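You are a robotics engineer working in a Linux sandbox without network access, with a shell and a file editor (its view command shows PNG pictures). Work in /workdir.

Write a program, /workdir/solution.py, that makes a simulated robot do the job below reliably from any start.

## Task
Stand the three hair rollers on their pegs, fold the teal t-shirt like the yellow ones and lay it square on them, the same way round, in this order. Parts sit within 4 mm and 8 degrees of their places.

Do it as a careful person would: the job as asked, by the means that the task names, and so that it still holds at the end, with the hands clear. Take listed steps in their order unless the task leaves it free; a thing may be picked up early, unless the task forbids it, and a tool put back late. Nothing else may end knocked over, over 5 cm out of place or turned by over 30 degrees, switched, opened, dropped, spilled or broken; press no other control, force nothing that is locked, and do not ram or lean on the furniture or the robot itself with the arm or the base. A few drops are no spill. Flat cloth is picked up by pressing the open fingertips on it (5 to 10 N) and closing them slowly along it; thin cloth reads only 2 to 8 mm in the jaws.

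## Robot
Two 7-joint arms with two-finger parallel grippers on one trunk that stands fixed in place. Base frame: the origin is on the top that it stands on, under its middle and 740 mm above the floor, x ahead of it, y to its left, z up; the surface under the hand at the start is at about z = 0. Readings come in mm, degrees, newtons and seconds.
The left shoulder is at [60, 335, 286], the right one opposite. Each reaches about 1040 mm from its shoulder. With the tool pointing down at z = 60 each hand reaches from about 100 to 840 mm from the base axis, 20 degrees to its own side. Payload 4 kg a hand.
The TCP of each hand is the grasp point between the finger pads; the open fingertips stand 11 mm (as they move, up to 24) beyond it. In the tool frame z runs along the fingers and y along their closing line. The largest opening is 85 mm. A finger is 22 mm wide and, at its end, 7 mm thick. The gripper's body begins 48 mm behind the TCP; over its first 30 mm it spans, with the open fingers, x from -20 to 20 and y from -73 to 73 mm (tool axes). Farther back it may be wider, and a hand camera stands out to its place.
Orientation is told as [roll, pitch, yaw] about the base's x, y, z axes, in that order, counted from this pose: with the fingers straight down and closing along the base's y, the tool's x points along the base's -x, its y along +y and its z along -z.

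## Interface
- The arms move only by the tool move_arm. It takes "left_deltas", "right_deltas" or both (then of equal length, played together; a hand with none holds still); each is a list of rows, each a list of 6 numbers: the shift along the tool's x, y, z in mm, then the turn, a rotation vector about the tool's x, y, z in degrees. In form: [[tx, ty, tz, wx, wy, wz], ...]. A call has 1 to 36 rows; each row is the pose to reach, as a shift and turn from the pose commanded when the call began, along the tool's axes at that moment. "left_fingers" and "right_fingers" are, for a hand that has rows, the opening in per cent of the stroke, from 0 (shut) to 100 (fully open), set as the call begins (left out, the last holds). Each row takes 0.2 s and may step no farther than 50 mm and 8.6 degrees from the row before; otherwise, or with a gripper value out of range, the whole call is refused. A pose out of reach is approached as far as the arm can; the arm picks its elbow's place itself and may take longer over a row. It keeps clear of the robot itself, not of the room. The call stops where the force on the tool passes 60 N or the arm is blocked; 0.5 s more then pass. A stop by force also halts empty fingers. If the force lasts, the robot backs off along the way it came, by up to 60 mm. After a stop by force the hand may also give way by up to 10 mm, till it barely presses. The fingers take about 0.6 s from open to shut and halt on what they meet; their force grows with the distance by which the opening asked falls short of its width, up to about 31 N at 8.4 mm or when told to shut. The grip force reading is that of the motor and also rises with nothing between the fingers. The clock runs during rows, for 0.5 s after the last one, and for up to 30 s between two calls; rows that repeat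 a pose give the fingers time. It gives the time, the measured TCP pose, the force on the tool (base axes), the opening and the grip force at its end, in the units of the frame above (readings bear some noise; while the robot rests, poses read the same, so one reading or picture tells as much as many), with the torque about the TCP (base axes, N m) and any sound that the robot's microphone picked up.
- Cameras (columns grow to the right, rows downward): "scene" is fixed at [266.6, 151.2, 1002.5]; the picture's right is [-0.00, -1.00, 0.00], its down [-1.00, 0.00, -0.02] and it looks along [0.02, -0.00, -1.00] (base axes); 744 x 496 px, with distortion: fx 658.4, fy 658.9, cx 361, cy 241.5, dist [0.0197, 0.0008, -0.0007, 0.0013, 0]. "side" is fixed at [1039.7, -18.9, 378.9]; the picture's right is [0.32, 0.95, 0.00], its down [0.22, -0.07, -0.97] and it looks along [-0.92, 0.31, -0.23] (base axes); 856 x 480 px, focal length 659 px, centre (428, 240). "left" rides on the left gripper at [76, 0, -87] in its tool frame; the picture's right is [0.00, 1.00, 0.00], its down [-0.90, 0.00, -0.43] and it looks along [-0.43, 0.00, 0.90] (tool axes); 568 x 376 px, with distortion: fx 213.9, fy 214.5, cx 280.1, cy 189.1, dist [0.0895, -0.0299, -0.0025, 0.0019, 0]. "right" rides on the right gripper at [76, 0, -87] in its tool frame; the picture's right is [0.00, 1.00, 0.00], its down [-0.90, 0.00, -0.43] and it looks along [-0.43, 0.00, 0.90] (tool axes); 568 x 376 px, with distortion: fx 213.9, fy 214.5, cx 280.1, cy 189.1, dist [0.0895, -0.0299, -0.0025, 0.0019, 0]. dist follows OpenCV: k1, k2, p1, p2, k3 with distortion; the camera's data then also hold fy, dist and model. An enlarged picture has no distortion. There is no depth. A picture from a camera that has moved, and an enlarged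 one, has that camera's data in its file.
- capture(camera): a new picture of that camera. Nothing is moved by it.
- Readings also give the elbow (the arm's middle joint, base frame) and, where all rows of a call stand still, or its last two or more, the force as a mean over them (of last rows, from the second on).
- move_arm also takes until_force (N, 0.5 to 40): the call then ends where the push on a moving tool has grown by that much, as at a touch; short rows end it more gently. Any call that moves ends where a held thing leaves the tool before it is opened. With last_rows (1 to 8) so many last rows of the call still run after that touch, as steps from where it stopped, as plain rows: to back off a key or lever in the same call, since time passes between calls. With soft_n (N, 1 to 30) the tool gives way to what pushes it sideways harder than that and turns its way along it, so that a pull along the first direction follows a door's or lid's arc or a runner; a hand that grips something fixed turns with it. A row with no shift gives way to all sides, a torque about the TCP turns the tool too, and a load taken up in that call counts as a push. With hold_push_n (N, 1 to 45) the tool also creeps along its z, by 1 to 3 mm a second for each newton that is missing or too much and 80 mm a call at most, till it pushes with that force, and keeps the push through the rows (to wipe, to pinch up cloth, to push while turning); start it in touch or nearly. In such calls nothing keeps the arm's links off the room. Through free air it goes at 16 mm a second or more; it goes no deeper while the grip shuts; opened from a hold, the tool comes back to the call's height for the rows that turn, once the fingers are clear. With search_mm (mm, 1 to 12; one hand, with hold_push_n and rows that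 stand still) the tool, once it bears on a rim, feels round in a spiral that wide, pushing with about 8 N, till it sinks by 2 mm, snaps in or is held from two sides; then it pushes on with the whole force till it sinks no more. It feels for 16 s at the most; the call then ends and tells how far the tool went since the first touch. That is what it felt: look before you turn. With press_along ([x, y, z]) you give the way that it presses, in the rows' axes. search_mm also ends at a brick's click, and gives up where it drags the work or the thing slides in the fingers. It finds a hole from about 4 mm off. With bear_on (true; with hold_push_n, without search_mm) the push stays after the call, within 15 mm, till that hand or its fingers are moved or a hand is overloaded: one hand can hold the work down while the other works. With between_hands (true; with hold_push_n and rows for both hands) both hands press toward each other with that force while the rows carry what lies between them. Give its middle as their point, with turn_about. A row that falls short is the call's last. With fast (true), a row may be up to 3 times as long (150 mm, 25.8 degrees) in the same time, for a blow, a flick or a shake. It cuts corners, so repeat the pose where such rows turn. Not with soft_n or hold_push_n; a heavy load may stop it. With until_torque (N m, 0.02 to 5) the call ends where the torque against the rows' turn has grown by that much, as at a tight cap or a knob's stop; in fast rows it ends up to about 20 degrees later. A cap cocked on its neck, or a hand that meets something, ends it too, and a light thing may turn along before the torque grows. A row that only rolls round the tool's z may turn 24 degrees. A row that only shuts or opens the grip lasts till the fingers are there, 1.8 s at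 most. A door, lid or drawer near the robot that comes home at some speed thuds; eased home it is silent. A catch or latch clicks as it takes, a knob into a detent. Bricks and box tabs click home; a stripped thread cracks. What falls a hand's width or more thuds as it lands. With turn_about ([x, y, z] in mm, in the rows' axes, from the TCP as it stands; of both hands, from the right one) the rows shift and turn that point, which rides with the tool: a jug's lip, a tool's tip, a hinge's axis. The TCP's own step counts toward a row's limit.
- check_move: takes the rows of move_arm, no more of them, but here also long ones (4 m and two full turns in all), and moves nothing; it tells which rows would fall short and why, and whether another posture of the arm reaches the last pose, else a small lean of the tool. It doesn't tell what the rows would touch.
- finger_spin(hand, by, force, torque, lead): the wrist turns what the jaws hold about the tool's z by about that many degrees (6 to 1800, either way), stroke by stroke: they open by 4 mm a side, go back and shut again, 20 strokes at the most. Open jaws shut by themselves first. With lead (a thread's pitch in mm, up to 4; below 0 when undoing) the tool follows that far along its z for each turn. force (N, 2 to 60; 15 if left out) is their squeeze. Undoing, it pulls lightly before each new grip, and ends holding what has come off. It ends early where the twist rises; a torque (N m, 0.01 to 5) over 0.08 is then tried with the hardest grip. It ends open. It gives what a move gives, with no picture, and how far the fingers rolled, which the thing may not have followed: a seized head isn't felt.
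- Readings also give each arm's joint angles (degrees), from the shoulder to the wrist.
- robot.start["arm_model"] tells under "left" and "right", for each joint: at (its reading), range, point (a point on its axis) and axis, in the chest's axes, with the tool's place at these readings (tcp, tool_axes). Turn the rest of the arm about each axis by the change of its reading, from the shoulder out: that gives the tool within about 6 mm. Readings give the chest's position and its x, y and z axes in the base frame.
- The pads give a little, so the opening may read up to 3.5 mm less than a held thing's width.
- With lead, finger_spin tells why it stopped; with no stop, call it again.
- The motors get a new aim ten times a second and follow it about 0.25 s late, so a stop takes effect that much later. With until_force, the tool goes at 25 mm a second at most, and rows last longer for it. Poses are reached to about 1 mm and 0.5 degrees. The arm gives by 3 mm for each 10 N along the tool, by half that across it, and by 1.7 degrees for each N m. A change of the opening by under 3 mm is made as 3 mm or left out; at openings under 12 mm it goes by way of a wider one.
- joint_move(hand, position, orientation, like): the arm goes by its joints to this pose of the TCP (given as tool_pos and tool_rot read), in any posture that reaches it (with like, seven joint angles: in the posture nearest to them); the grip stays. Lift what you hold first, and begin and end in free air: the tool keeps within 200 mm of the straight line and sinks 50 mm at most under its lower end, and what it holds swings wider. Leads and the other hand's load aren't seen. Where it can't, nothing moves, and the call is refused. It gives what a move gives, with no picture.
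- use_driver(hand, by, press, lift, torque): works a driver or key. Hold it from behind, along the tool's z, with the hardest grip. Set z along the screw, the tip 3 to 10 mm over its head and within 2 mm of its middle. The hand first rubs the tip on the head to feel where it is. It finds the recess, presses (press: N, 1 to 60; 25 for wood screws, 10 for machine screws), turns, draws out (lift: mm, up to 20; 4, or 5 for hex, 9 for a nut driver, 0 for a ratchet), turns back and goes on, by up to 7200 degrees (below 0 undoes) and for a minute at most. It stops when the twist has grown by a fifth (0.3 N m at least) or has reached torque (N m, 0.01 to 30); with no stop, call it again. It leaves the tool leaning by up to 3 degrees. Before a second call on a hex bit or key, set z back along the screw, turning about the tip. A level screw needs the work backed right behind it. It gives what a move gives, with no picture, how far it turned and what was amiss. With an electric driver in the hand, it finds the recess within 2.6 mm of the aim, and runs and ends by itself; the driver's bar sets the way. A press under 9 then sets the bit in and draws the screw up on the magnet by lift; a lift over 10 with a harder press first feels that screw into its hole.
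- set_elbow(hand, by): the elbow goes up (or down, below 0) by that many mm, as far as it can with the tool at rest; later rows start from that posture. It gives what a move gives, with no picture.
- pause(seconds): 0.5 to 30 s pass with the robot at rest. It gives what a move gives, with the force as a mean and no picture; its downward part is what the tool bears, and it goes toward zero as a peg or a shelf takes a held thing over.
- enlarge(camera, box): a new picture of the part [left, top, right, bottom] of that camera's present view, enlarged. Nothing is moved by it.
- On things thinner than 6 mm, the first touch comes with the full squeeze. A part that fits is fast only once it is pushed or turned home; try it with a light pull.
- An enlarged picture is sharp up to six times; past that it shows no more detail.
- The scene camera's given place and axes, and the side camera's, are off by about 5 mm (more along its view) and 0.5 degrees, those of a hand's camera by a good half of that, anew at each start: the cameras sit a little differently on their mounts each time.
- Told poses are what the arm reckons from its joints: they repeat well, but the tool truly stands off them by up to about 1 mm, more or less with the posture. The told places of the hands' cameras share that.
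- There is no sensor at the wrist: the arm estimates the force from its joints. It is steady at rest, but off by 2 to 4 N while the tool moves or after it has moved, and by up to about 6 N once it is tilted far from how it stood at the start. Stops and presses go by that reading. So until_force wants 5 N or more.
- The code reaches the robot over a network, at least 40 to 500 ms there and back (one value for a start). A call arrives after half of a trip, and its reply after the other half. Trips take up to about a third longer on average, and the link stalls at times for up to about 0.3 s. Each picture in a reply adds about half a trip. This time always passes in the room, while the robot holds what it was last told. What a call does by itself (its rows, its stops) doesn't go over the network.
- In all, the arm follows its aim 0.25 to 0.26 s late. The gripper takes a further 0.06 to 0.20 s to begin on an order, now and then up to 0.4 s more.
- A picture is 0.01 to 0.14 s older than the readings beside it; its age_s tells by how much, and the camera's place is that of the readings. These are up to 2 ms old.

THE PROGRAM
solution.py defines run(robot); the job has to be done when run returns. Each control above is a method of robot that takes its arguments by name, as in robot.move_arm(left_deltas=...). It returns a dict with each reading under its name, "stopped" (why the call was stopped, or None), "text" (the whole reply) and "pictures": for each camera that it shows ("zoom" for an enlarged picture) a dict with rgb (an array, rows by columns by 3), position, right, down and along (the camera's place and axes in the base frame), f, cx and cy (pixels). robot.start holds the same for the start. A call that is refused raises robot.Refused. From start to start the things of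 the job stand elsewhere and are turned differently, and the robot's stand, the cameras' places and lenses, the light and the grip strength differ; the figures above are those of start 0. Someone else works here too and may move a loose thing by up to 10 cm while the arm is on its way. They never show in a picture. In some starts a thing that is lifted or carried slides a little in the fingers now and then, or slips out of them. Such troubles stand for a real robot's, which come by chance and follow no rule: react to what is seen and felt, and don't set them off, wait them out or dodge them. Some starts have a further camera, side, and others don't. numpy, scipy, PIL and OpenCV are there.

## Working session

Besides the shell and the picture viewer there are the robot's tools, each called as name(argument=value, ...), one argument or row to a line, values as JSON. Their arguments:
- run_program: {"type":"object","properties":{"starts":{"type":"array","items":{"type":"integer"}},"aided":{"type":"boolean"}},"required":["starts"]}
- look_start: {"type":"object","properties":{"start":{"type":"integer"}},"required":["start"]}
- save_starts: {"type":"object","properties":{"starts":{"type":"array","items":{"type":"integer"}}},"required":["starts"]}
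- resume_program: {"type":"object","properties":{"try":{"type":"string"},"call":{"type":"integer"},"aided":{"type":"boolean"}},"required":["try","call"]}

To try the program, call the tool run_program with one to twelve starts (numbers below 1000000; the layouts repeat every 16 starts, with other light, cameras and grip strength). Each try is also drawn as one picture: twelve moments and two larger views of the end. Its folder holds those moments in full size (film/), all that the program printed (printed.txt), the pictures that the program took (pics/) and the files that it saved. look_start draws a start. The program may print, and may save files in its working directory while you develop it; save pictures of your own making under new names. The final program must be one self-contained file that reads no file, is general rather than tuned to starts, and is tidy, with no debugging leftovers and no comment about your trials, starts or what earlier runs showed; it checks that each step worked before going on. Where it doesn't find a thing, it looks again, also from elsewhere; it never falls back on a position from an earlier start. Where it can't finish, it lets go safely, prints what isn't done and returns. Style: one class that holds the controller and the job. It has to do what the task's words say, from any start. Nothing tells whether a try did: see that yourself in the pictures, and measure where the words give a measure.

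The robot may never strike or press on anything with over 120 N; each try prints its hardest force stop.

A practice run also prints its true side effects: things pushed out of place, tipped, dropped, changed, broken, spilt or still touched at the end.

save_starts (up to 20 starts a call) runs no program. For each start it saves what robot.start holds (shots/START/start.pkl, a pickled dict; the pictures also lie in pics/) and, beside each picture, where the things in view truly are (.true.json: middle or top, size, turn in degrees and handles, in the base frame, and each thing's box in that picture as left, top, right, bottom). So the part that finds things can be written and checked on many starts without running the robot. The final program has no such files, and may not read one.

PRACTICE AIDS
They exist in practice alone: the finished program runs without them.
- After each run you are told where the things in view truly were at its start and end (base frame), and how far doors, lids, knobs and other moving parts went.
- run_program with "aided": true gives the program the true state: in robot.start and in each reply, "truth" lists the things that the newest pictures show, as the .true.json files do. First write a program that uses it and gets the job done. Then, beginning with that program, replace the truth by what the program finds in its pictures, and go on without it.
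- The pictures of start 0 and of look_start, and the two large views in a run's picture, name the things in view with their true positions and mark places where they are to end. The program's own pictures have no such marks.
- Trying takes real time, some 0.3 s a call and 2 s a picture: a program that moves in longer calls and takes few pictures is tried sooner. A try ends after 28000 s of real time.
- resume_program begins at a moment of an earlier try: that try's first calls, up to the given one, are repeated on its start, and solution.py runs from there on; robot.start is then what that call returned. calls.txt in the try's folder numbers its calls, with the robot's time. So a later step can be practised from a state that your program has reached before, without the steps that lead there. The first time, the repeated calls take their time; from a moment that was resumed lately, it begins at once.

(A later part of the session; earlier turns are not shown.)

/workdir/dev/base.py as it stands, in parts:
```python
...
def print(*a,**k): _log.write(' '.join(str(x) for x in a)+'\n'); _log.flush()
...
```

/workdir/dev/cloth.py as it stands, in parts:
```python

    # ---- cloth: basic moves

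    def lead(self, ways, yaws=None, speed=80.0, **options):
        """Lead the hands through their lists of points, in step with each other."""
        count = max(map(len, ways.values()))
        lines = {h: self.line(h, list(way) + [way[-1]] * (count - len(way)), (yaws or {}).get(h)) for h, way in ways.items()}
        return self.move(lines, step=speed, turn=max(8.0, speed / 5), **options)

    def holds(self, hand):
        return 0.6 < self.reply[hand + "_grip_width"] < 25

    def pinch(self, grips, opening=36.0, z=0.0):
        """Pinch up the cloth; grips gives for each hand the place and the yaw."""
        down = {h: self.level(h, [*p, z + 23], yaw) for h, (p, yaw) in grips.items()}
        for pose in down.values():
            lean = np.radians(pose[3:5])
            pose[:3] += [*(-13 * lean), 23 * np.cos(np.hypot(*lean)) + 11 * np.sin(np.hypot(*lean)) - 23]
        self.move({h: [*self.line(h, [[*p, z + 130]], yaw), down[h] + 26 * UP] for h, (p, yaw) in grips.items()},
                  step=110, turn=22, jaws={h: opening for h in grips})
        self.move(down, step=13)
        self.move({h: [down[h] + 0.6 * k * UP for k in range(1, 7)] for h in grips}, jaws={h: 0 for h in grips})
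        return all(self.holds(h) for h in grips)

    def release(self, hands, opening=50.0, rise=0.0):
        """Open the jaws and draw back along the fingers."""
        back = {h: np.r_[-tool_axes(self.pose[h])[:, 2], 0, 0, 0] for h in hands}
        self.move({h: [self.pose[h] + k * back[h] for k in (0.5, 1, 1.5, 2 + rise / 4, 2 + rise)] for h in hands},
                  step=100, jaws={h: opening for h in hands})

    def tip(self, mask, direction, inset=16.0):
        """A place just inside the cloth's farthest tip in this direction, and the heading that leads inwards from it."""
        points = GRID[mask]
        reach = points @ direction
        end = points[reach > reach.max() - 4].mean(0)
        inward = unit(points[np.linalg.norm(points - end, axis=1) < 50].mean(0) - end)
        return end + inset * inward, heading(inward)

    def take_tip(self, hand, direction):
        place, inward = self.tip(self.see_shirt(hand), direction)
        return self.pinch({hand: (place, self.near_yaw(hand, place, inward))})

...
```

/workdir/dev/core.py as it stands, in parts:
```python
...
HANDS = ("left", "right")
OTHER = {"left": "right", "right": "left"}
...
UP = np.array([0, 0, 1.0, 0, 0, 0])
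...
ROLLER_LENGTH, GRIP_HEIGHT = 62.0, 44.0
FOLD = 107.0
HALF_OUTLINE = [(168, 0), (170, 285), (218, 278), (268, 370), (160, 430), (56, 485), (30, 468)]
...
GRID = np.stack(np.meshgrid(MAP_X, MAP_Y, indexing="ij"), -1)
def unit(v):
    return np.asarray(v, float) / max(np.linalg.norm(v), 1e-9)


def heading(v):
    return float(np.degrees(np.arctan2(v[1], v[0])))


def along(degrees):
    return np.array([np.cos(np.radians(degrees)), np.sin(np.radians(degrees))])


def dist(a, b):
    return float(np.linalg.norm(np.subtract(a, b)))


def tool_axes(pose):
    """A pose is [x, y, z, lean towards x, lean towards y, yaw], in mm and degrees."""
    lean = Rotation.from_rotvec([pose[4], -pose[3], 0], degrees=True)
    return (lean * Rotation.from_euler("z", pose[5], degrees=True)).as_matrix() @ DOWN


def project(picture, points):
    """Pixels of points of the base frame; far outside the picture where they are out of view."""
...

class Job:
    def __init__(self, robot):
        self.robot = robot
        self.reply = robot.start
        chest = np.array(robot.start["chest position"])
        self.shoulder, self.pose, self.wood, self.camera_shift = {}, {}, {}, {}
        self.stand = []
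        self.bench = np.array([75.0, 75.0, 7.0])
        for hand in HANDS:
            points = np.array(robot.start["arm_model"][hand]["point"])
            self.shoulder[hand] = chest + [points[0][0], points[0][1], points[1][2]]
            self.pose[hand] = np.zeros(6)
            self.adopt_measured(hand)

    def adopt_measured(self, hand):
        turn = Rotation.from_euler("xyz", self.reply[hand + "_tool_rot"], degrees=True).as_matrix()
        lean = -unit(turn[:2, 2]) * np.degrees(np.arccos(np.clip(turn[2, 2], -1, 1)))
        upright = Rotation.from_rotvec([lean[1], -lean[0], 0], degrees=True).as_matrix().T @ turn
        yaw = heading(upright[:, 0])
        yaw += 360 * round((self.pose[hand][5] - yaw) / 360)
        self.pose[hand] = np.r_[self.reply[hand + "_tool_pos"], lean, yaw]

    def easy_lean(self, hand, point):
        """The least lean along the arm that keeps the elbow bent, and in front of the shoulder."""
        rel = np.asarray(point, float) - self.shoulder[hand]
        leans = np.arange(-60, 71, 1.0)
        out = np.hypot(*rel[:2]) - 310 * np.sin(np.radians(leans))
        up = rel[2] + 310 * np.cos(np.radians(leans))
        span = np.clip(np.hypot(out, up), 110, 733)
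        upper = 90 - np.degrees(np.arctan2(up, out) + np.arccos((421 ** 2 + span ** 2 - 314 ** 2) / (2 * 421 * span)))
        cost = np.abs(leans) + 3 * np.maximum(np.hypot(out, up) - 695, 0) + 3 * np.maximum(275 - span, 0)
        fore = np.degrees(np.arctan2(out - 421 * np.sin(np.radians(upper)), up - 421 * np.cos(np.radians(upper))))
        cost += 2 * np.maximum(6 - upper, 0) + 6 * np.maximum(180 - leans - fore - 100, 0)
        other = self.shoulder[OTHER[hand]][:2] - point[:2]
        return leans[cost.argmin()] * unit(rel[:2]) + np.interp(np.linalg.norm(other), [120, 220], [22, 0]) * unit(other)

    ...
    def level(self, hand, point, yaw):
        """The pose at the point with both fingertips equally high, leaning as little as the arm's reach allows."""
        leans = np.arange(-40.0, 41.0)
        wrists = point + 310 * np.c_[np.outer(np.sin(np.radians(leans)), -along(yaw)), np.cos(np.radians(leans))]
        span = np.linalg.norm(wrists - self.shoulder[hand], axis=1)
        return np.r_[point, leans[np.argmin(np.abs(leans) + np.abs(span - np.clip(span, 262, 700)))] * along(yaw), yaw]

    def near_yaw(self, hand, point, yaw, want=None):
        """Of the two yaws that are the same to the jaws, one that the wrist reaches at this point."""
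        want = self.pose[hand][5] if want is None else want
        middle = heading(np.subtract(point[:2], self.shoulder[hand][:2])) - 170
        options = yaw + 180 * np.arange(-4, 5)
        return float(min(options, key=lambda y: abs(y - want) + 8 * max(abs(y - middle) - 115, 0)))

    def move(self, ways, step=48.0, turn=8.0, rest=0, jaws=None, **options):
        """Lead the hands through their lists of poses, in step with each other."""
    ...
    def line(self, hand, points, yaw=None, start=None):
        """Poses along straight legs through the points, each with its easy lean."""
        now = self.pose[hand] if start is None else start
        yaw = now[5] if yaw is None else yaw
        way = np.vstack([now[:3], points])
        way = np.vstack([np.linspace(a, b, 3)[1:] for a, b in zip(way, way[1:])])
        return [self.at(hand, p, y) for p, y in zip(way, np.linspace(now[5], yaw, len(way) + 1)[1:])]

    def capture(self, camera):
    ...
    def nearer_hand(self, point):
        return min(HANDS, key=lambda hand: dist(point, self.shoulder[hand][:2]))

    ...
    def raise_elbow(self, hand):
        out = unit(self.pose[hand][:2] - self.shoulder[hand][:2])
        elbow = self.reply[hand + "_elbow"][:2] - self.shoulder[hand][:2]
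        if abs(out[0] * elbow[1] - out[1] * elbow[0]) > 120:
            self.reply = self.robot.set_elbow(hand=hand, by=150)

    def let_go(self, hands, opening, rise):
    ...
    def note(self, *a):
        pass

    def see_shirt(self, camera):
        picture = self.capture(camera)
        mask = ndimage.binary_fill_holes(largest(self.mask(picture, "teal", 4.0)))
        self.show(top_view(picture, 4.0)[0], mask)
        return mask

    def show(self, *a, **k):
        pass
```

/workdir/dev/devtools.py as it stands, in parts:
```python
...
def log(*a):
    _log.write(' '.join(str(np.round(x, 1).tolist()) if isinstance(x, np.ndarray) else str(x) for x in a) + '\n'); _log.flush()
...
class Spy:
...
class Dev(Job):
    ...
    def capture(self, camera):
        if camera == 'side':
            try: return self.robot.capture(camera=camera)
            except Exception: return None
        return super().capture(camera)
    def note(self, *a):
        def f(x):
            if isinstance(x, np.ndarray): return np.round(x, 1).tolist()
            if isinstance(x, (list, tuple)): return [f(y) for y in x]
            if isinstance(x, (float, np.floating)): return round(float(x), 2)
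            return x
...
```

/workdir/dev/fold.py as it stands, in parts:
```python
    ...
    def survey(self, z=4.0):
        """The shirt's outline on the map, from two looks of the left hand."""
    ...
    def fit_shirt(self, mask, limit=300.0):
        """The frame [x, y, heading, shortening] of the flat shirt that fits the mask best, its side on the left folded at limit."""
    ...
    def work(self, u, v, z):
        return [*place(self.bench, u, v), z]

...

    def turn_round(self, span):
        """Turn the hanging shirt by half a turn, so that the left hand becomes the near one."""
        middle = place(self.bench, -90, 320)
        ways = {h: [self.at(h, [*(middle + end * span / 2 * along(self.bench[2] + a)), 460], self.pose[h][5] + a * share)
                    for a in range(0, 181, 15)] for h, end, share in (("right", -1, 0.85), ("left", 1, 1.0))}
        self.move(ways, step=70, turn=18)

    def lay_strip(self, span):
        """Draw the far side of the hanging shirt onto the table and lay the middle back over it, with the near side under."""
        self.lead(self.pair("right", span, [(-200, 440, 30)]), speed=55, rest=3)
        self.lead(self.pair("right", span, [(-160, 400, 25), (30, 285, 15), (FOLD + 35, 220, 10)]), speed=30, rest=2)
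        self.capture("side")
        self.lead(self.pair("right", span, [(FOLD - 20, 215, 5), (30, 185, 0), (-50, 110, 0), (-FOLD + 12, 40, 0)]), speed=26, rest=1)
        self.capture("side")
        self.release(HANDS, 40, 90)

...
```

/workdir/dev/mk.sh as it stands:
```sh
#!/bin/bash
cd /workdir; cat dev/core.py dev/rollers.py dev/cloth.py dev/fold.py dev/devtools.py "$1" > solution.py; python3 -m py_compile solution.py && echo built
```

View /tmp/a.png

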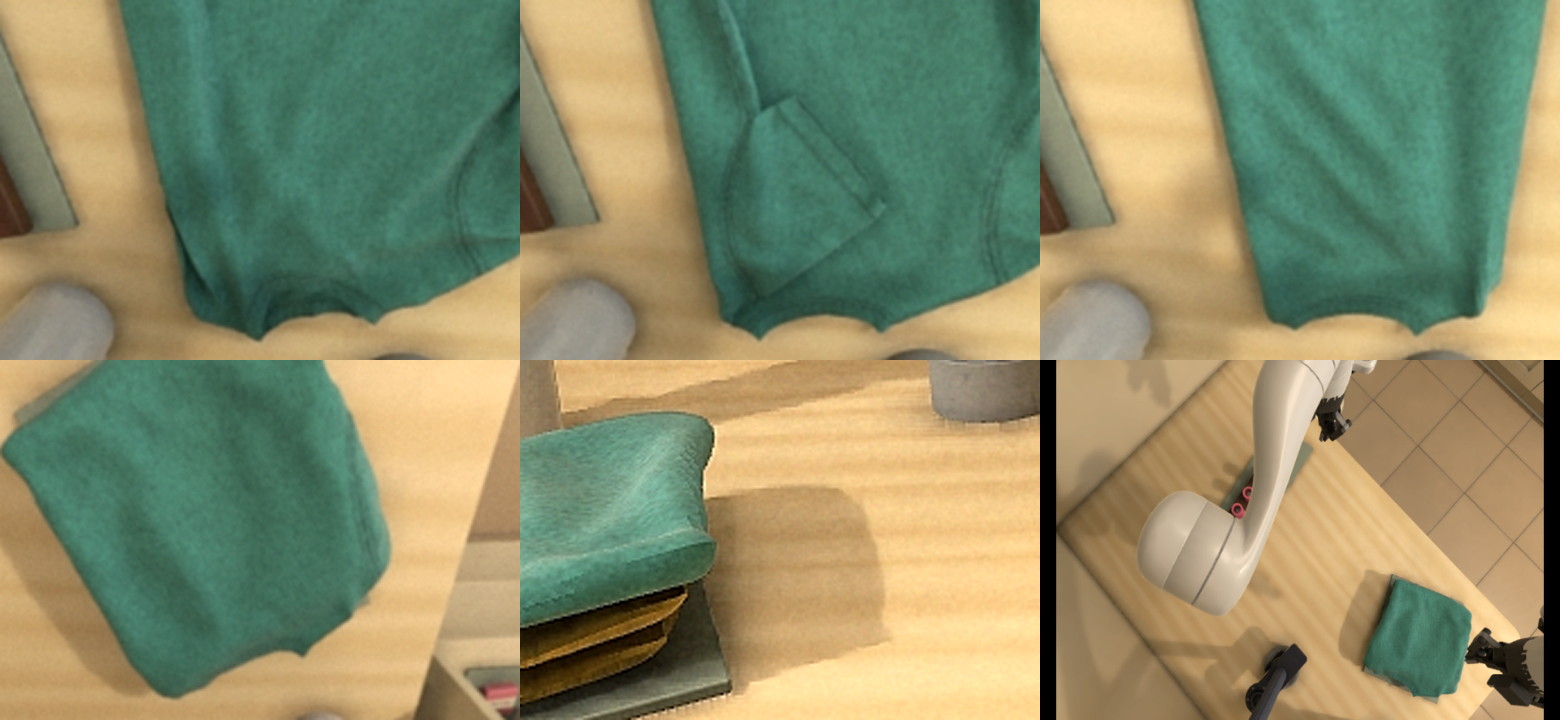

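View /workdir/runs/018_start107/film.png

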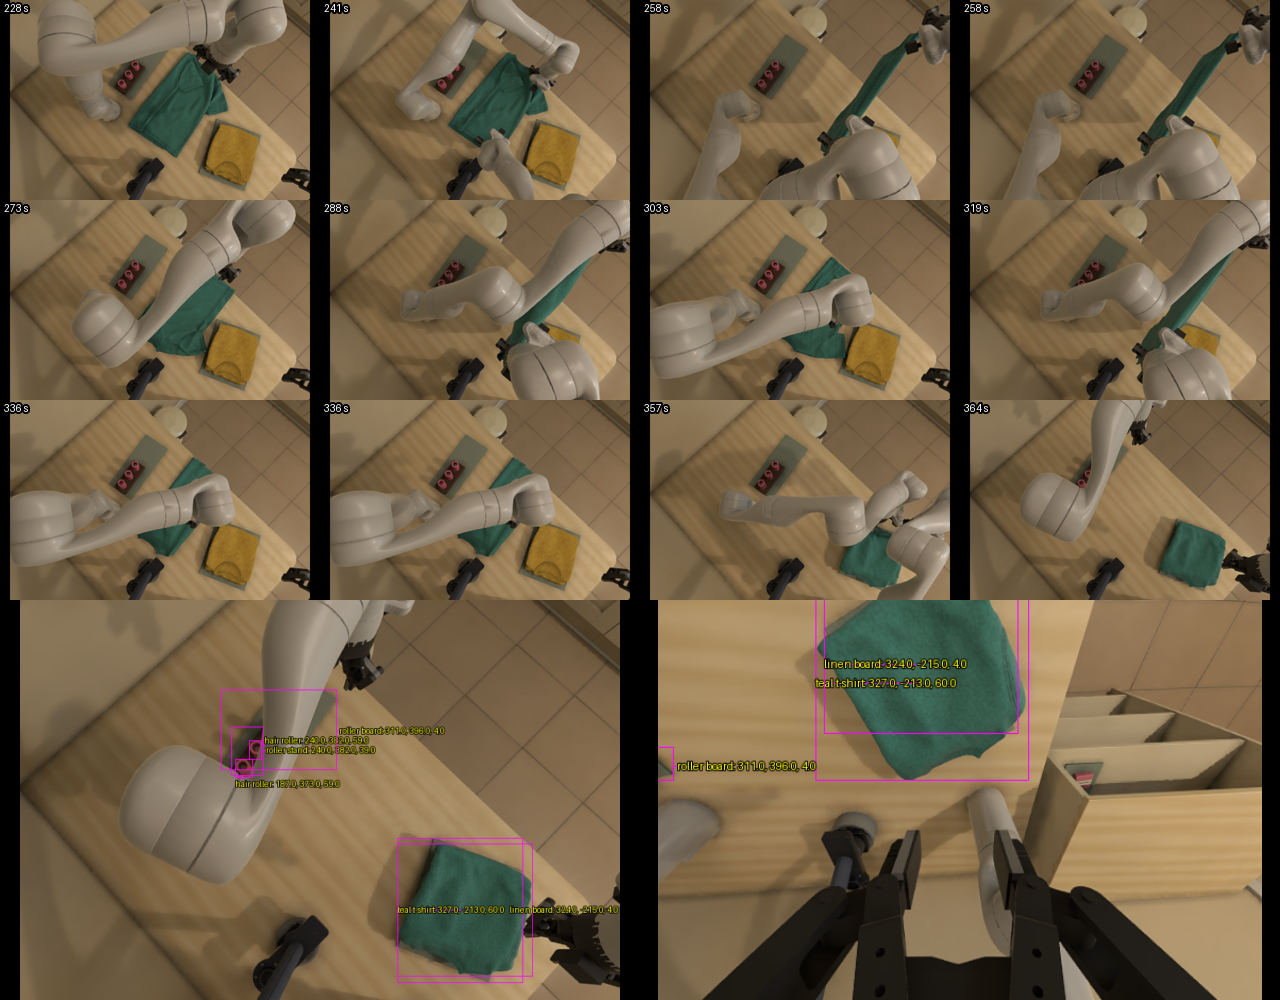

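```bash
cd /workdir; python3 dev/sheet.py 013 all 107 0.8 4; cp /tmp/a.png /tmp/b.png; python3 dev/sheet.py 014 all 101 0.8 4; python3 -c "
import cv2,numpy as np
cv2.imwrite('/tmp/a.png',np.vstack([cv2.imread('/tmp/b.png'),cv2.imread('/tmp/a.png')]))"; cat runs/013_start107/log.txt | cut -c1-170 | tail -52
```

```text
#2 capture left [[360, 21, 1], [313, 72, 1], [347, 187, 2], [375, 105, 1]] [356, 96, 78] 0.17
view 1 
#3 capture right [[360, 21, 1], [313, 72, 1], [347, 187, 2], [375, 105, 1]] [356, 96, 78] 0.17
#4 move n=5 t=77.5 dt=2.7 real=3 L 323,177,45 F1,2,-0 w36.0 E295,317 J5,34,-34,132,46,26,-7 
#5 move n=2 t=78.5 dt=1.0 real=5 L 324,177,26 F0,2,9 w36.5 E307,300 J8,37,-29,132,50,22,-10 
#6 move n=6 t=82.0 dt=3.5 real=37 L 324,177,28 F-0,1,6 w5.2 E306,301 J8,36,-29,132,50,22,-10 
#7 move n=10 t=84.7 dt=2.7 real=44 L 340,30,619 F1,2,-1 w4.3 E102,338 J0,6,-57,49,9,100,-22 R 360,-280,379 F0,-0,0 w85.3 E100,-306 J39,6,34,89,-3,96,-5 
#8 move n=7 t=86.7 dt=2.0 real=19 L 339,30,620 F-0,3,-3 w3.5 E102,338 J0,6,-58,49,10,100,-22 
#9 move n=16 t=91.2 dt=4.5 real=39 L 510,438,309 F0,2,-1 w3.5 E200,459 J-40,27,-44,78,19,82,28 R 402,-11,340 F-2,-2,-3 w85.3 E150,-197 J58,22,24,74,-9,86,-35 
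#10 capture right [[359, 122, 2], [490, 316, 5], [499, 446, 273], [498, 134, 1]] [509, 401, 51] 0.28
view 2 
#11 move n=5 t=93.8 dt=2.6 real=13 R 371,138,46 F-1,-2,-1 w35.7 E224,-53 J60,50,8,80,-8,50,0 
#12 move n=2 t=94.9 dt=1.1 real=4 R 371,139,25 F0,-0,4 w35.7 E229,-46 J60,52,7,81,-8,48,0 
#13 move n=6 t=98.4 dt=3.5 real=14 R 371,138,27 F-0,-1,-0 w3.5 E229,-47 J60,52,7,81,-8,48,1 
#14 move n=4 t=100.0 dt=1.6 real=11 L 450,299,330 F-1,1,-2 w3.5 E156,399 J-32,17,-49,88,13,81,13 R 389,60,330 F-1,-1,-1 w3.5 E178,-172 J55,28,9,66,-4,87,5 
#15 move n=5 t=102.0 dt=2.0 real=12 L 450,299,332 F-0,0,-0 w69.9 E156,399 J-32,17,-49,88,13,81,13 
#16 move n=8 t=104.2 dt=2.2 real=10 L 450,479,400 F0,3,-0 w69.9 E142,427 J-46,18,-38,72,11,94,11 R 400,240,620 F-2,1,-4 w3.5 E136,-189 J64,22,10,39,-6,71,-6 
#17 move n=7 t=106.3 dt=2.1 real=11 R 400,240,620 F-2,-0,-2 w3.5 E136,-193 J63,22,8,40,-5,70,-7 
#18 move n=16 t=111.0 dt=4.7 real=27 L 440,231,340 F-2,3,-0 w69.9 E163,373 J-19,16,-44,87,11,82,-26 R 320,-220,310 F3,-1,-1 w3.5 E95,-310 J38,5,16,102,-1,84,29 
#19 capture left [[303, -236, 288], [364, -80, 14], [401, 214, 7], [413, -51, 1]] [425, 110, 7] 0.26
view 3 
#20 move n=5 t=113.3 dt=2.3 real=16 L 403,192,45 F0,2,-0 w36.0 E261,207 J33,34,15,121,-18,28,-86 
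#21 move n=2 t=114.3 dt=1.0 real=8 L 404,192,26 F0,2,8 w36.0 E277,205 J31,36,13,122,-19,24,-84 
#22 move n=6 t=121.0 dt=6.7 real=55 L 404,191,28 F0,2,5 w6.7 E276,204 J32,36,13,121,-19,24,-84 
#23 move n=12 t=125.1 dt=4.1 real=18 L 480,389,469 F1,1,-1 w4.1 E151,423 J-42,19,-54,62,18,101,44 R 480,-91,470 F-3,-0,-2 w3.5 E173,-240 J41,20,20,53,-8,100,26 
#24 move n=4 t=127.2 dt=2.1 real=8 L 481,417,469 F1,-1,-0 w4.1 E150,430 J-45,19,-54,61,18,101,48 R 480,-117,470 F0,1,-2 w3.5 E167,-252 J39,18,20,56,-7,100,28 stopped in r
span 534.4
#25 capture side [[471, -130, 443], [469, 139, 247], [502, 401, 447], [486, 89, 152]] [497, 340, 274] 0.14
#26 move n=14 t=130.9 dt=3.7 real=14 L 210,254,71 F-1,2,-1 w4.1 E276,350 J-4,32,-40,138,28,39,-11 R 179,-202,131 F5,-0,-1 w3.5 E102,-283 J53,8,7,140,-1,42,5 
#27 capture scene [[164, -220, 109], [341, 32, 8], [221, 241, 41], [462, 15, 7]] [343, 226, 9] 0.49
view 4 
#28 move n=5 t=133.4 dt=2.5 real=9 L 210,254,72 F-0,2,-1 w70.5 E274,353 J-4,31,-41,138,28,39,-10 
#29 move n=6 t=135.7 dt=2.3 real=8 L 450,201,382 F-0,1,0 w70.5 E181,363 J-12,18,-43,76,12,90,-29 
#30 capture left [[165, -219, 109], [341, 32, 8], [227, 282, 23], [462, 15, 7]] [343, 225, 8] 0.5
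view 5 
#31 move n=5 t=137.7 dt=2.0 real=7 L 442,11,47 F2,1,-0 w36.5 E359,232 J19,49,-34,94,34,48,-56 
#32 move n=2 t=138.7 dt=1.0 real=4 L 443,11,26 F-0,2,2 w36.5 E366,224 J20,51,-32,95,35,45,-57 
#33 move n=6 t=145.3 dt=6.6 real=48 L 443,12,29 F-0,2,-1 w4.1 E363,224 J20,50,-32,95,35,45,-57 
#34 move n=10 t=148.4 dt=3.1 real=20 L 380,301,471 F-0,3,0 w4.1 E60,343 J-50,2,-57,75,1,100,44 R 380,-0,470 F1,-1,-0 w3.5 E137,-236 J53,17,12,57,-4,100,8 
#35 move n=6 t=151.0 dt=2.6 real=11 L 380,339,470 F0,-1,-1 w4.3 E58,340 J-54,2,-53,76,1,100,51 R 380,-37,471 F0,2,-1 w3.5 E126,-259 J51,13,13,62,-4,99,11 stopped in row 2
span 376.2
#36 capture side [[370, -50, 444], [375, -40, 138], [350, 257, 3], [393, 326, 455]] [347, 337, 196] 0.11
#37 move n=10 t=154.1 dt=3.1 real=15 L 489,-62,501 F-1,2,-1 w4.1 E206,209 J41,27,-2,39,1,94,-53 R 132,-113,500 F-1,-0,-1 w3.5 E4,-443 J61,-17,-6,86,-2,100,-58 
#38 capture side [[114, -112, 473], [131, -79, 165], [370, -35, 2], [510, -61, 488]] [477, 1, 229] 0.13
#39 move n=18 t=158.5 dt=4.4 real=30 L 421,361,36 F1,-0,13 w4.3 E295,358 J-6,34,0,122,-2,23,-3 R 83,216,37 F-1,-0,1 w3.5 E113,-13 J82,50,-11,84,11,48,-86  right hand out 
#40 move n=5 t=162.1 dt=3.6 real=26 L 420,362,49 F-1,1,-0 w49.6 E283,354 J-5,32,1,122,-1,26,-4 R 83,216,54 F-1,-4,-3 w49.9 E112,-22 J81,48,-11,84,11,49,-86 stopped in row
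#41 move n=8 t=164.7 dt=2.6 real=8 L 449,150,500 F1,1,0 w49.6 E138,312 J17,11,-11,60,3,100,-27 R 330,-279,382 F-0,1,-2 w49.6 E96,-323 J20,5,11,89,-0,100,-10 
#42 capture left [[69, 215, 10], [100, 29, 2], [372, -18, 1], [438, 360, 27]] [446, 130, 2] 0.72
view 6 
#43 capture side [[69, 215, 10], [100, 29, 2], [372, -18, 1], [438, 360, 27]] [446, 130, 2] 0.72
#44 capture scene [[69, 215, 10], [100, 29, 2], [372, -18, 1], [438, 360, 27]] [446, 130, 2] 0.72
view 7 
```

View /tmp/a.png

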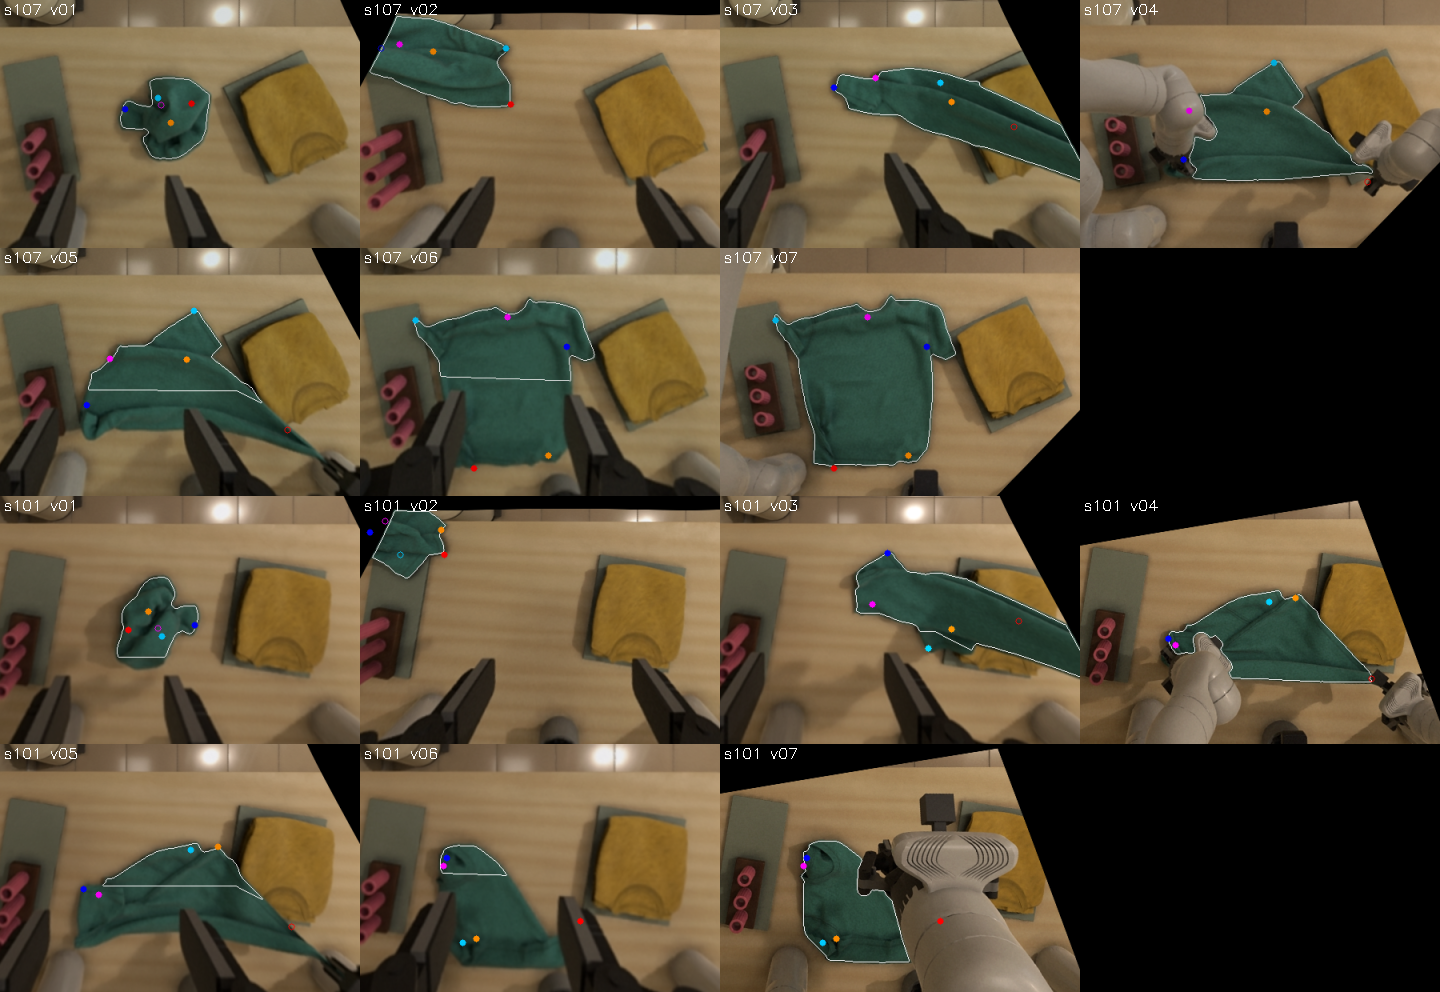

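```bash
cd /workdir; grep -h span runs/014_start101/log.txt; python3 - <<'E'
s=open('dev/core.py').read()
s=s.replace("cost = np.abs(leans) + 3 * np.maximum(np.hypot(out, up) - 695, 0) + 3 * np.maximum(275 - span, 0)",
"cost = np.abs(leans) + 3 * (np.maximum(np.hypot(out, up) - 695, 0) + np.maximum(275 - span, 0) + np.maximum(up - 570, 0))")
s=s.replace("FOLD = 107.0","FOLD = 102.0")
s=s.replace("class Job:","class Lost(Exception):\n    \"\"\"A step went wrong; the shirt has to be looked at anew.\"\"\"\n\n\nclass Job:")
s=s.replace("> 120:\n            self.reply = self.robot.set_elbow","> 80:\n            self.reply = self.robot.set_elbow")
s=s.replace("        self.stand = []\n","        self.stand, self.holding = [], set()\n")
open('dev/core.py','w').write(s)
open('dev/cloth.py','w').write('''
    # ---- cloth: basic moves

    def outward_yaw(self, hand, point):
        """The yaw that leaves the wrist untwisted at this point."""
        return heading(np.subtract(point[:2], self.shoulder[hand][:2])) - 180

    def lead(self, ways, yaws=None, speed=80.0, **options):
        """Lead the hands through their lists of points, in step with each other; the cloth has to stay in those that hold it."""
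        count = max(map(len, ways.values()))
        lines = {h: self.line(h, list(way) + [way[-1]] * (count - len(way)), (yaws or {}).get(h)) for h, way in ways.items()}
        done = self.move(lines, step=speed, turn=max(8.0, speed / 5), **options)
        if not all(map(self.holds, self.holding)):
            raise Lost("the shirt slipped out")
        return done

    def holds(self, hand):
        return 0.6 < self.reply[hand + "_grip_width"] < 30

    def pinch(self, grips, opening=36.0, z=0.0):
        """Pinch up the cloth; grips gives for each hand the place and the yaw."""
        down = {h: self.level(h, [*p, z + 23], yaw) for h, (p, yaw) in grips.items()}
        for pose in down.values():
            lean = np.radians(pose[3:5])
            pose[:3] += [*(-13 * lean), 23 * np.cos(np.hypot(*lean)) + 11 * np.sin(np.hypot(*lean)) - 23]
        self.move({h: [*self.line(h, [[*p, z + 130]], yaw), down[h] + 26 * UP] for h, (p, yaw) in grips.items()},
                  step=110, turn=22, jaws={h: opening for h in grips})
        self.move(down, step=13)
        self.move({h: [self.pose[h] + k * UP for k in (1.2, 2.4, 3.6)] for h in grips}, jaws={h: 0 for h in grips})
        self.holding |= set(grips)
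        return all(self.holds(h) for h in grips)

    def release(self, hands, opening=50.0, rise=0.0):
        """Open the jaws and draw back along the fingers."""
        back = {h: np.r_[-tool_axes(self.pose[h])[:, 2], 0, 0, 0] for h in hands}
        self.holding -= set(hands)
        self.move({h: [self.pose[h] + k * back[h] for k in (0.5, 1, 2 + rise / 4, 2 + rise)] for h in hands},
                  step=100, jaws={h: opening for h in hands})

    def tip(self, mask, direction, inset=16.0):
        """A place just inside the cloth's farthest tip in this direction, and the heading that leads inwards from it."""
        points = GRID[mask]
        if len(points) < 300:
            raise Lost("the shirt is not in view")
        reach = points @ direction
        end = points[reach > reach.max() - 4].mean(0)
        inward = unit(points[np.linalg.norm(points - end, axis=1) < 50].mean(0) - end)
        return end + inset * inward, heading(inward)

    def take_tip(self, hand, view, direction):
        """Look at the cloth from the point of view, and pinch its farthest tip in this direction."""
        for inset in (16, 24):
            if dist(self.pose[hand][:3], view) > 10:
                self.lead({hand: [[*self.pose[hand][:2], max(self.pose[hand][2], 220)], view]}, {hand: -180}, 110, rest=1)
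            place, inward = self.tip(self.see_shirt(hand), direction, inset)
            if self.pinch({hand: (place, self.near_yaw(hand, place, inward, self.outward_yaw(hand, place)))}):
                return
            self.release([hand], 70, 60)
        raise Lost("the tip of the shirt was missed")

    def hang_and_pass(self, hand):
        """Let the shirt hang from the hand, draw its low end over the table and take that with the other hand."""
        other, left = OTHER[hand], hand == "left"
        start, end = np.array([[340.0, 10.0], [510.0, 440.0]] if left else [[410.0, 250.0], [320.0, -220.0]])
        park, view = ([360, -300, 380], [400, -10, 340]) if left else ([450, 490, 400], [440, 230, 340])
        self.lead({hand: [[*self.pose[hand][:2], max(self.pose[hand][2], 250)], [*start, 680]],
                   other: [[*self.pose[other][:2], max(self.pose[other][2], 330)], park]},
                  {hand: self.outward_yaw(hand, start), other: -180}, jaws={other: 85})
        top = self.pose[hand]
        self.move({hand: [top - 80 * UP, top, top, top - 80 * UP, top]}, step=140, turn=25, rest=2)
        self.lead({hand: [[*(start + s * (end - start)), z] for s, z in ((0.06, 590), (0.7, 330), (1, 310))], other: [park, park, view]},
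                  {hand: self.outward_yaw(hand, end)}, 55)
        self.take_tip(other, view, unit(start - end))

    def stretch(self, x=480.0, span=320.0):
        """Hold the shirt up taut between the hands; gives how far apart they are then."""
        span = min(span, dist(self.pose["left"][:3], self.pose["right"][:3]))
        self.lead({h: [[*self.pose[h][:2], max(self.pose[h][2], 220)], [x, 150 + side * span / 2, 470]] for h, side in zip(HANDS, (1, -1))},
                  {"left": -195, "right": -150})
        self.lead({h: [[x, 150 + side * 315, 470]] for h, side in zip(HANDS, (1, -1))}, speed=30, until_force=6)
        span = dist(self.pose["left"][:3], self.pose["right"][:3])
        self.note("span", span)
        return span

    def find_diagonal(self, hand):
        """Pass the shirt's low end from hand to hand until it is held by a hem corner and the opposite sleeve."""
        for turn in range(7):
            self.hang_and_pass(hand)
            if turn:
                span = self.stretch(span=440)
                if span > 515:
                    return span
            self.lead({"left": [[450, 300, 400]], "right": [[420, 40, 400]]})
            self.release([hand], 70)
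            hand = OTHER[hand]
        raise Lost("the shirt's corners were not found")

    def unfold(self, mask):
        """Bring the heap to lie open on the bench, with the collar towards the robot."""
        points = GRID[mask]
        middle = points.mean(0)
        place, inward = self.tip(mask, unit(points[np.linalg.norm(points - middle, axis=1).argmax()] - middle), 20)
        hand = self.nearer_hand(place)
        self.pinch({hand: (place, self.near_yaw(hand, place, inward, self.outward_yaw(hand, place)))})
        half = self.find_diagonal(hand) / 2 - 12
        self.lead({"left": [[500, 150 + half, 400], [350, 325, 220], [220, 250, 110]],
                   "right": [[500, 150 - half, 400], [350, -170, 230], [185, -205, 130]]}, speed=45)
        tail = self.tip(self.see_shirt("scene"), along(0))[0]
        near = "left" if tail[1] < 120 and tail[0] > 390 else "right"
        self.release([near], 70)
        if near == "right":
            self.lead({"left": [[220, 240, 190]]})
        self.take_tip(near, [450, 170, 380] if near == "left" else [480, 60, 380], along(0))
        span = self.stretch(400, 300)
        if not 335 < span < 420:
            raise Lost("the sleeve was missed")
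        hem = 462.0
        sleeve = hem - np.sqrt((span - 10) ** 2 - 100 ** 2)
        out = 30 if near == "right" else 100
        ways = {near: [self.work(u, sleeve + shift, z) for u, z, shift in
                       ((-300, 560, out), (-260, 520, out), (-60, 370, 15), (140, 250, 0), (130, 175, 0), (70, 130, 0), (-25, 42, 0))],
                OTHER[near]: [self.work(u, hem + shift, z) for u, z, shift in
                              ((-300, 460, out), (-260, 420, out), (-60, 270, 15), (140, 150, 0), (130, 80, 0), (100, 70, 0), (60, 38, 0))]}
        self.lead({h: way[:1] for h, way in ways.items()}, {h: self.outward_yaw(h, way[0]) * 0.5 - 90 for h, way in ways.items()}, 60, rest=2)
        self.capture("side")
        self.lead({h: way[1:] for h, way in ways.items()}, {h: -175 for h in HANDS}, 40)
        self.release(HANDS, 40, 90)
''')
s=open('dev/fold.py').read()
a=s.index('    def turn_round'); b=s.index('    def lay_strip')
s=s[:a]+s[b:]
open('dev/fold.py','w').write(s)
s=open('dev/devtools.py').read()
s=s.replace("    def show(self,","""    def pinch(self, grips, *a, **k):
        r = super().pinch(grips, *a, **k)
        return r
    def stretch(self, *a, **k):
        span = super().stretch(*a, **k)
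        self.robot.capture(camera='scene'); tr = self.robot.truth
        if tr:
            P = np.array(tr['own_corners'] + [tr['neck']]); N = ['hem1', 'hem2', 'slv?1', 'slv?2', 'neck']
            log('HELD', *['%s=%s(%.0f)' % (h[0], N[np.linalg.norm(P - self.pose[h][:3], axis=1).argmin()], np.linalg.norm(P - self.pose[h][:3], axis=1).min()) for h in HANDS])
        return span
    def zoom(self, camera, point, r=100):
        pic = self.last
        px = project(pic, np.array([[point[0] + a, point[1] + b, 5] for a in (-r, r) for b in (-r, r)]))
        box = [int(v) for v in (*np.maximum(px.min(0), 0), *np.minimum(px.max(0), pic['rgb'].shape[1::-1]))]
        return self.robot.enlarge(camera=camera, box=box)['pictures']['zoom']
    def show(self,""")
s=s.replace("        return super().capture(camera)","        self.last = super().capture(camera)\n        return self.last")
open('dev/devtools.py','w').write(s)
E
cat > dev/x4.py <<'E'

L, R = HANDS
def run(robot):
    j = Dev(Spy(robot))
    for h in HANDS: j.pose[h][5] = -180 if j.reply['time'] > 0 else 0; j.adopt_measured(h)
    try:
        m = j.survey(); j.show(j.seen_rgb, m)
        j.unfold(m)
        m = j.survey(); f, q = j.fit_shirt(m, FOLD)
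        z = j.zoom(L, place(f, 0, 430 * f[3])); pickle.dump((z, f), open('z1.pkl', 'wb'))
    except Lost as e:
        log('LOST', e); print(e)
E
dev/mk.sh dev/x4.py
```

```text
span 523.7
span 335.1
built
```

run_program(
  starts=[0,1,2,3,4,5],
  aided=true,
)

```text
start 0: the program ran to its end; ended at 94 s after 46 calls; force stops 0; side effects: wrap tee is still touched; picture: runs/019_start0/film.png
truly, at the start (base frame, mm): roller stand middle [284.0, 369.0, 39.0], turned 103.0 degrees; hair roller middle [413.0, 363.0, 39.0], turned 103.0 degrees; hair roller middle [429.0, 440.0, 39.0], turned 103.0 degrees; hair roller middle [484.0, 393.0, 39.0], turned 103.0 degrees; teal t-shirt middle [335.0, 81.0, 35.0], its own corners (two of the hem, then the upper outer ends) [[360.0, 21.0, 1.0], [313.0, 72.0, 1.0], [347.0, 187.0, 2.0], [375.0, 105.0, 1.0]], the middle of its top edge [356.0, 96.0, 78.0], 17% lying open; roller board middle [354.0, 386.0, 4.0], turned 103.0 degrees; folded yellow t-shirt middle [375.0, -175.0, 39.0], turned 73.0 degrees; folded yellow t-shirt middle [365.0, -175.0, 18.0], turned 70.0 degrees; linen board middle [369.0, -176.0, 4.0], turned 72.0 degrees
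truly, at the end (base frame, mm): roller stand middle [284.0, 369.0, 39.0], turned 103.0 degrees; hair roller middle [413.0, 363.0, 39.0], turned 103.0 degrees; hair roller middle [429.0, 440.0, 39.0], turned 103.0 degrees; hair roller middle [484.0, 393.0, 39.0], turned 103.0 degrees; teal t-shirt middle [347.0, -105.0, 102.0], its own corners (two of the hem, then the upper outer ends) [[339.0, -280.0, 332.0], [416.0, -259.0, 52.0], [288.0, -56.0, 10.0], [412.0, -102.0, 59.0]], the middle of its top edge [365.0, -23.0, 57.0], 23% lying open; folded yellow t-shirt middle [375.0, -175.0, 39.0], turned 73.0 degrees; folded yellow t-shirt middle [365.0, -175.0, 18.0], turned 70.0 degrees; linen board middle [369.0, -176.0, 4.0], turned 72.0 degrees; roller board middle [354.0, 386.0, 4.0], turned 103.0 degrees

start 1: the program ran to its end; ended at 99 s after 46 calls; force stops 0; side effects: none; picture: runs/019_start1/film.png
truly, at the start (base frame, mm): roller stand middle [256.0, 392.0, 39.0], turned 95.0 degrees; hair roller middle [383.0, 367.0, 39.0], turned 95.0 degrees; hair roller middle [410.0, 441.0, 39.0], turned 95.0 degrees; hair roller middle [458.0, 387.0, 39.0], turned 95.0 degrees; teal t-shirt middle [318.0, 93.0, 36.0], its own corners (two of the hem, then the upper outer ends) [[391.0, 89.0, 3.0], [306.0, 72.0, 20.0], [303.0, 194.0, 1.0], [372.0, 16.0, 1.0]], the middle of its top edge [225.0, 141.0, 3.0], 16% lying open; roller board middle [328.0, 398.0, 4.0], turned 95.0 degrees; folded yellow t-shirt middle [334.0, -246.0, 39.0], turned 99.0 degrees; folded yellow t-shirt middle [322.0, -259.0, 18.0], turned 97.0 degrees
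truly, at the end (base frame, mm): roller stand middle [256.0, 392.0, 39.0], turned 95.0 degrees; hair roller middle [383.0, 367.0, 39.0], turned 95.0 degrees; hair roller middle [410.0, 441.0, 39.0], turned 95.0 degrees; hair roller middle [458.0, 387.0, 39.0], turned 95.0 degrees; teal t-shirt middle [320.0, 121.0, 9.0], its own corners (two of the hem, then the upper outer ends) [[508.0, 196.0, 7.0], [557.0, 134.0, 2.0], [314.0, -98.0, 7.0], [205.0, 58.0, 34.0]], the middle of its top edge [141.0, 119.0, 2.0], 49% lying open; folded yellow t-shirt middle [334.0, -246.0, 39.0], turned 99.0 degrees; folded yellow t-shirt middle [322.0, -259.0, 18.0], turned 97.0 degrees; linen board middle [329.0, -250.0, 4.0], turned 98.0 degrees; roller board middle [328.0, 398.0, 4.0], turned 95.0 degrees

start 2: the program crashed; ended at 91 s after 46 calls; force stops 0; side effects: wrap tee on the floor; picture: runs/019_start2/film.png
truly, at the start (base frame, mm): roller stand middle [238.0, 374.0, 39.0], turned 110.0 degrees; hair roller middle [366.0, 383.0, 39.0], turned 110.0 degrees; hair roller middle [373.0, 461.0, 39.0], turned 110.0 degrees; hair roller middle [433.0, 421.0, 39.0], turned 110.0 degrees; teal t-shirt middle [318.0, 93.0, 36.0], its own corners (two of the hem, then the upper outer ends) [[391.0, 89.0, 3.0], [306.0, 72.0, 20.0], [303.0, 194.0, 1.0], [372.0, 16.0, 1.0]], the middle of its top edge [225.0, 141.0, 3.0], 16% lying open; roller board middle [305.0, 398.0, 4.0], turned 110.0 degrees; folded yellow t-shirt middle [380.0, -248.0, 39.0], turned 102.0 degrees; folded yellow t-shirt middle [370.0, -261.0, 18.0], turned 100.0 degrees; linen board middle [376.0, -252.0, 4.0], turned 101.0 degrees
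truly, at the end (base frame, mm): roller stand middle [238.0, 374.0, 39.0], turned 110.0 degrees; hair roller middle [366.0, 383.0, 39.0], turned 110.0 degrees; hair roller middle [373.0, 461.0, 39.0], turned 110.0 degrees; hair roller middle [433.0, 421.0, 39.0], turned 110.0 degrees; teal t-shirt middle [624.0, -86.0, -728.0], its own corners (two of the hem, then the upper outer ends) [[331.0, -80.0, -737.0], [549.0, -108.0, -710.0], [856.0, 21.0, -726.0], [614.0, -231.0, -739.0]], the middle of its top edge [789.0, -77.0, -738.0], 41% lying open; folded yellow t-shirt middle [380.0, -248.0, 39.0], turned 102.0 degrees; folded yellow t-shirt middle [370.0, -261.0, 18.0], turned 100.0 degrees; linen board middle [376.0, -252.0, 4.0], turned 101.0 degrees; roller board middle [305.0, 398.0, 4.0], turned 110.0 degrees
Traceback (most recent call last):
  File "solution.py", line 786, in run
    z = j.zoom(L, place(f, 0, 430 * f[3])); pickle.dump((z, f), open('z1.pkl', 'wb'))
  File "solution.py", line 761, in zoom
    return self.robot.enlarge(camera=camera, box=box)['pictures']['zoom']
           ~~~~~~~~~~~~~~~~~~^^^^^^^^^^^^^^^^^^^^^^^^
  File "solution.py", line 717, in call
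    t = time.time(); L = getattr(s.r, name)(**k); s.n += 1
                         ~~~~~~~~~~~~~~~~~~^^^^^
Refused: -10000 is not a number from 0 to 568

start 3: the program ran to its end; ended at 97 s after 46 calls; force stops 0; side effects: none; picture: runs/019_start3/film.png
truly, at the start (base frame, mm): roller stand middle [297.0, 423.0, 39.0], turned 93.0 degrees; hair roller middle [423.0, 396.0, 39.0], turned 93.0 degrees; hair roller middle [452.0, 468.0, 39.0], turned 93.0 degrees; hair roller middle [498.0, 413.0, 39.0], turned 93.0 degrees; teal t-shirt middle [309.0, 119.0, 35.0], its own corners (two of the hem, then the upper outer ends) [[284.0, 179.0, 1.0], [331.0, 128.0, 1.0], [297.0, 13.0, 2.0], [269.0, 94.0, 1.0]], the middle of its top edge [288.0, 104.0, 78.0], 17% lying open; roller board middle [369.0, 427.0, 4.0], turned 93.0 degrees; folded yellow t-shirt middle [337.0, -259.0, 39.0], turned 79.0 degrees
truly, at the end (base frame, mm): roller stand middle [297.0, 423.0, 39.0], turned 93.0 degrees; hair roller middle [423.0, 396.0, 39.0], turned 93.0 degrees; hair roller middle [452.0, 468.0, 39.0], turned 93.0 degrees; hair roller middle [498.0, 413.0, 39.0], turned 93.0 degrees; teal t-shirt middle [346.0, 137.0, 12.0], its own corners (two of the hem, then the upper outer ends) [[548.0, 187.0, 5.0], [552.0, 106.0, 17.0], [304.0, -76.0, 3.0], [264.0, 56.0, 43.0]], the middle of its top edge [162.0, 139.0, 3.0], 44% lying open; folded yellow t-shirt middle [334.0, -261.0, 39.0], turned 80.0 degrees; folded yellow t-shirt middle [327.0, -255.0, 18.0], turned 76.0 degrees; linen board middle [331.0, -260.0, 4.0], turned 78.0 degrees; roller board middle [369.0, 427.0, 4.0], turned 93.0 degrees

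start 4: the program ran to its end; ended at 53 s after 25 calls; force stops 0; side effects: wrap tee is still touched; picture: runs/019_start4/film.png
truly, at the start (base frame, mm): roller stand middle [258.0, 442.0, 39.0], turned 93.0 degrees; hair roller middle [383.0, 413.0, 39.0], turned 93.0 degrees; hair roller middle [413.0, 486.0, 39.0], turned 93.0 degrees; hair roller middle [458.0, 430.0, 39.0], turned 93.0 degrees; teal t-shirt middle [335.0, 81.0, 35.0], its own corners (two of the hem, then the upper outer ends) [[360.0, 21.0, 1.0], [313.0, 72.0, 1.0], [347.0, 187.0, 2.0], [375.0, 105.0, 1.0]], the middle of its top edge [356.0, 96.0, 78.0], 17% lying open; roller board middle [330.0, 446.0, 4.0], turned 93.0 degrees; folded yellow t-shirt middle [370.0, -210.0, 39.0], turned 107.0 degrees; folded yellow t-shirt middle [361.0, -223.0, 18.0], turned 105.0 degrees; linen board middle [366.0, -214.0, 4.0], turned 106.0 degrees
truly, at the end (base frame, mm): roller stand middle [258.0, 442.0, 39.0], turned 93.0 degrees; hair roller middle [383.0, 413.0, 39.0], turned 93.0 degrees; hair roller middle [413.0, 486.0, 39.0], turned 93.0 degrees; hair roller middle [458.0, 430.0, 39.0], turned 93.0 degrees; teal t-shirt middle [365.0, -67.0, 74.0], its own corners (two of the hem, then the upper outer ends) [[300.0, -73.0, 2.0], [397.0, 105.0, 2.0], [460.0, 140.0, 11.0], [290.0, -236.0, 196.0]], the middle of its top edge [349.0, -73.0, 32.0], 28% lying open; folded yellow t-shirt middle [370.0, -210.0, 39.0], turned 107.0 degrees; folded yellow t-shirt middle [361.0, -223.0, 18.0], turned 105.0 degrees; linen board middle [366.0, -214.0, 4.0], turned 106.0 degrees; roller board middle [330.0, 446.0, 4.0], turned 93.0 degrees
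the shirt slipped out

start 5: the program ran to its end; ended at 97 s after 46 calls; force stops 0; side effects: none; picture: runs/019_start5/film.png
truly, at the start (base frame, mm): roller stand middle [241.0, 437.0, 39.0], turned 80.0 degrees; hair roller middle [357.0, 382.0, 39.0], turned 80.0 degrees; hair roller middle [402.0, 446.0, 39.0], turned 80.0 degrees; hair roller middle [434.0, 382.0, 39.0], turned 80.0 degrees; teal t-shirt middle [309.0, 119.0, 35.0], its own corners (two of the hem, then the upper outer ends) [[284.0, 179.0, 1.0], [331.0, 128.0, 1.0], [297.0, 13.0, 2.0], [269.0, 94.0, 1.0]], the middle of its top edge [288.0, 104.0, 78.0], 17% lying open; folded yellow t-shirt middle [323.0, -187.0, 39.0], turned 82.0 degrees; roller board middle [312.0, 425.0, 4.0], turned 80.0 degrees; folded yellow t-shirt middle [314.0, -183.0, 18.0], turned 80.0 degrees; linen board middle [318.0, -189.0, 4.0], turned 81.0 degrees
truly, at the end (base frame, mm): roller stand middle [241.0, 437.0, 39.0], turned 80.0 degrees; hair roller middle [357.0, 382.0, 39.0], turned 80.0 degrees; hair roller middle [402.0, 446.0, 39.0], turned 80.0 degrees; hair roller middle [434.0, 382.0, 39.0], turned 80.0 degrees; teal t-shirt middle [308.0, 114.0, 13.0], its own corners (two of the hem, then the upper outer ends) [[529.0, 172.0, 10.0], [539.0, 66.0, 12.0], [277.0, -77.0, 14.0], [163.0, 52.0, 31.0]], the middle of its top edge [208.0, 163.0, 2.0], 43% lying open; folded yellow t-shirt middle [323.0, -187.0, 39.0], turned 82.0 degrees; folded yellow t-shirt middle [314.0, -183.0, 18.0], turned 80.0 degrees; linen board middle [318.0, -189.0, 4.0], turned 81.0 degrees; roller board middle [312.0, 425.0, 4.0], turned 80.0 degrees
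```

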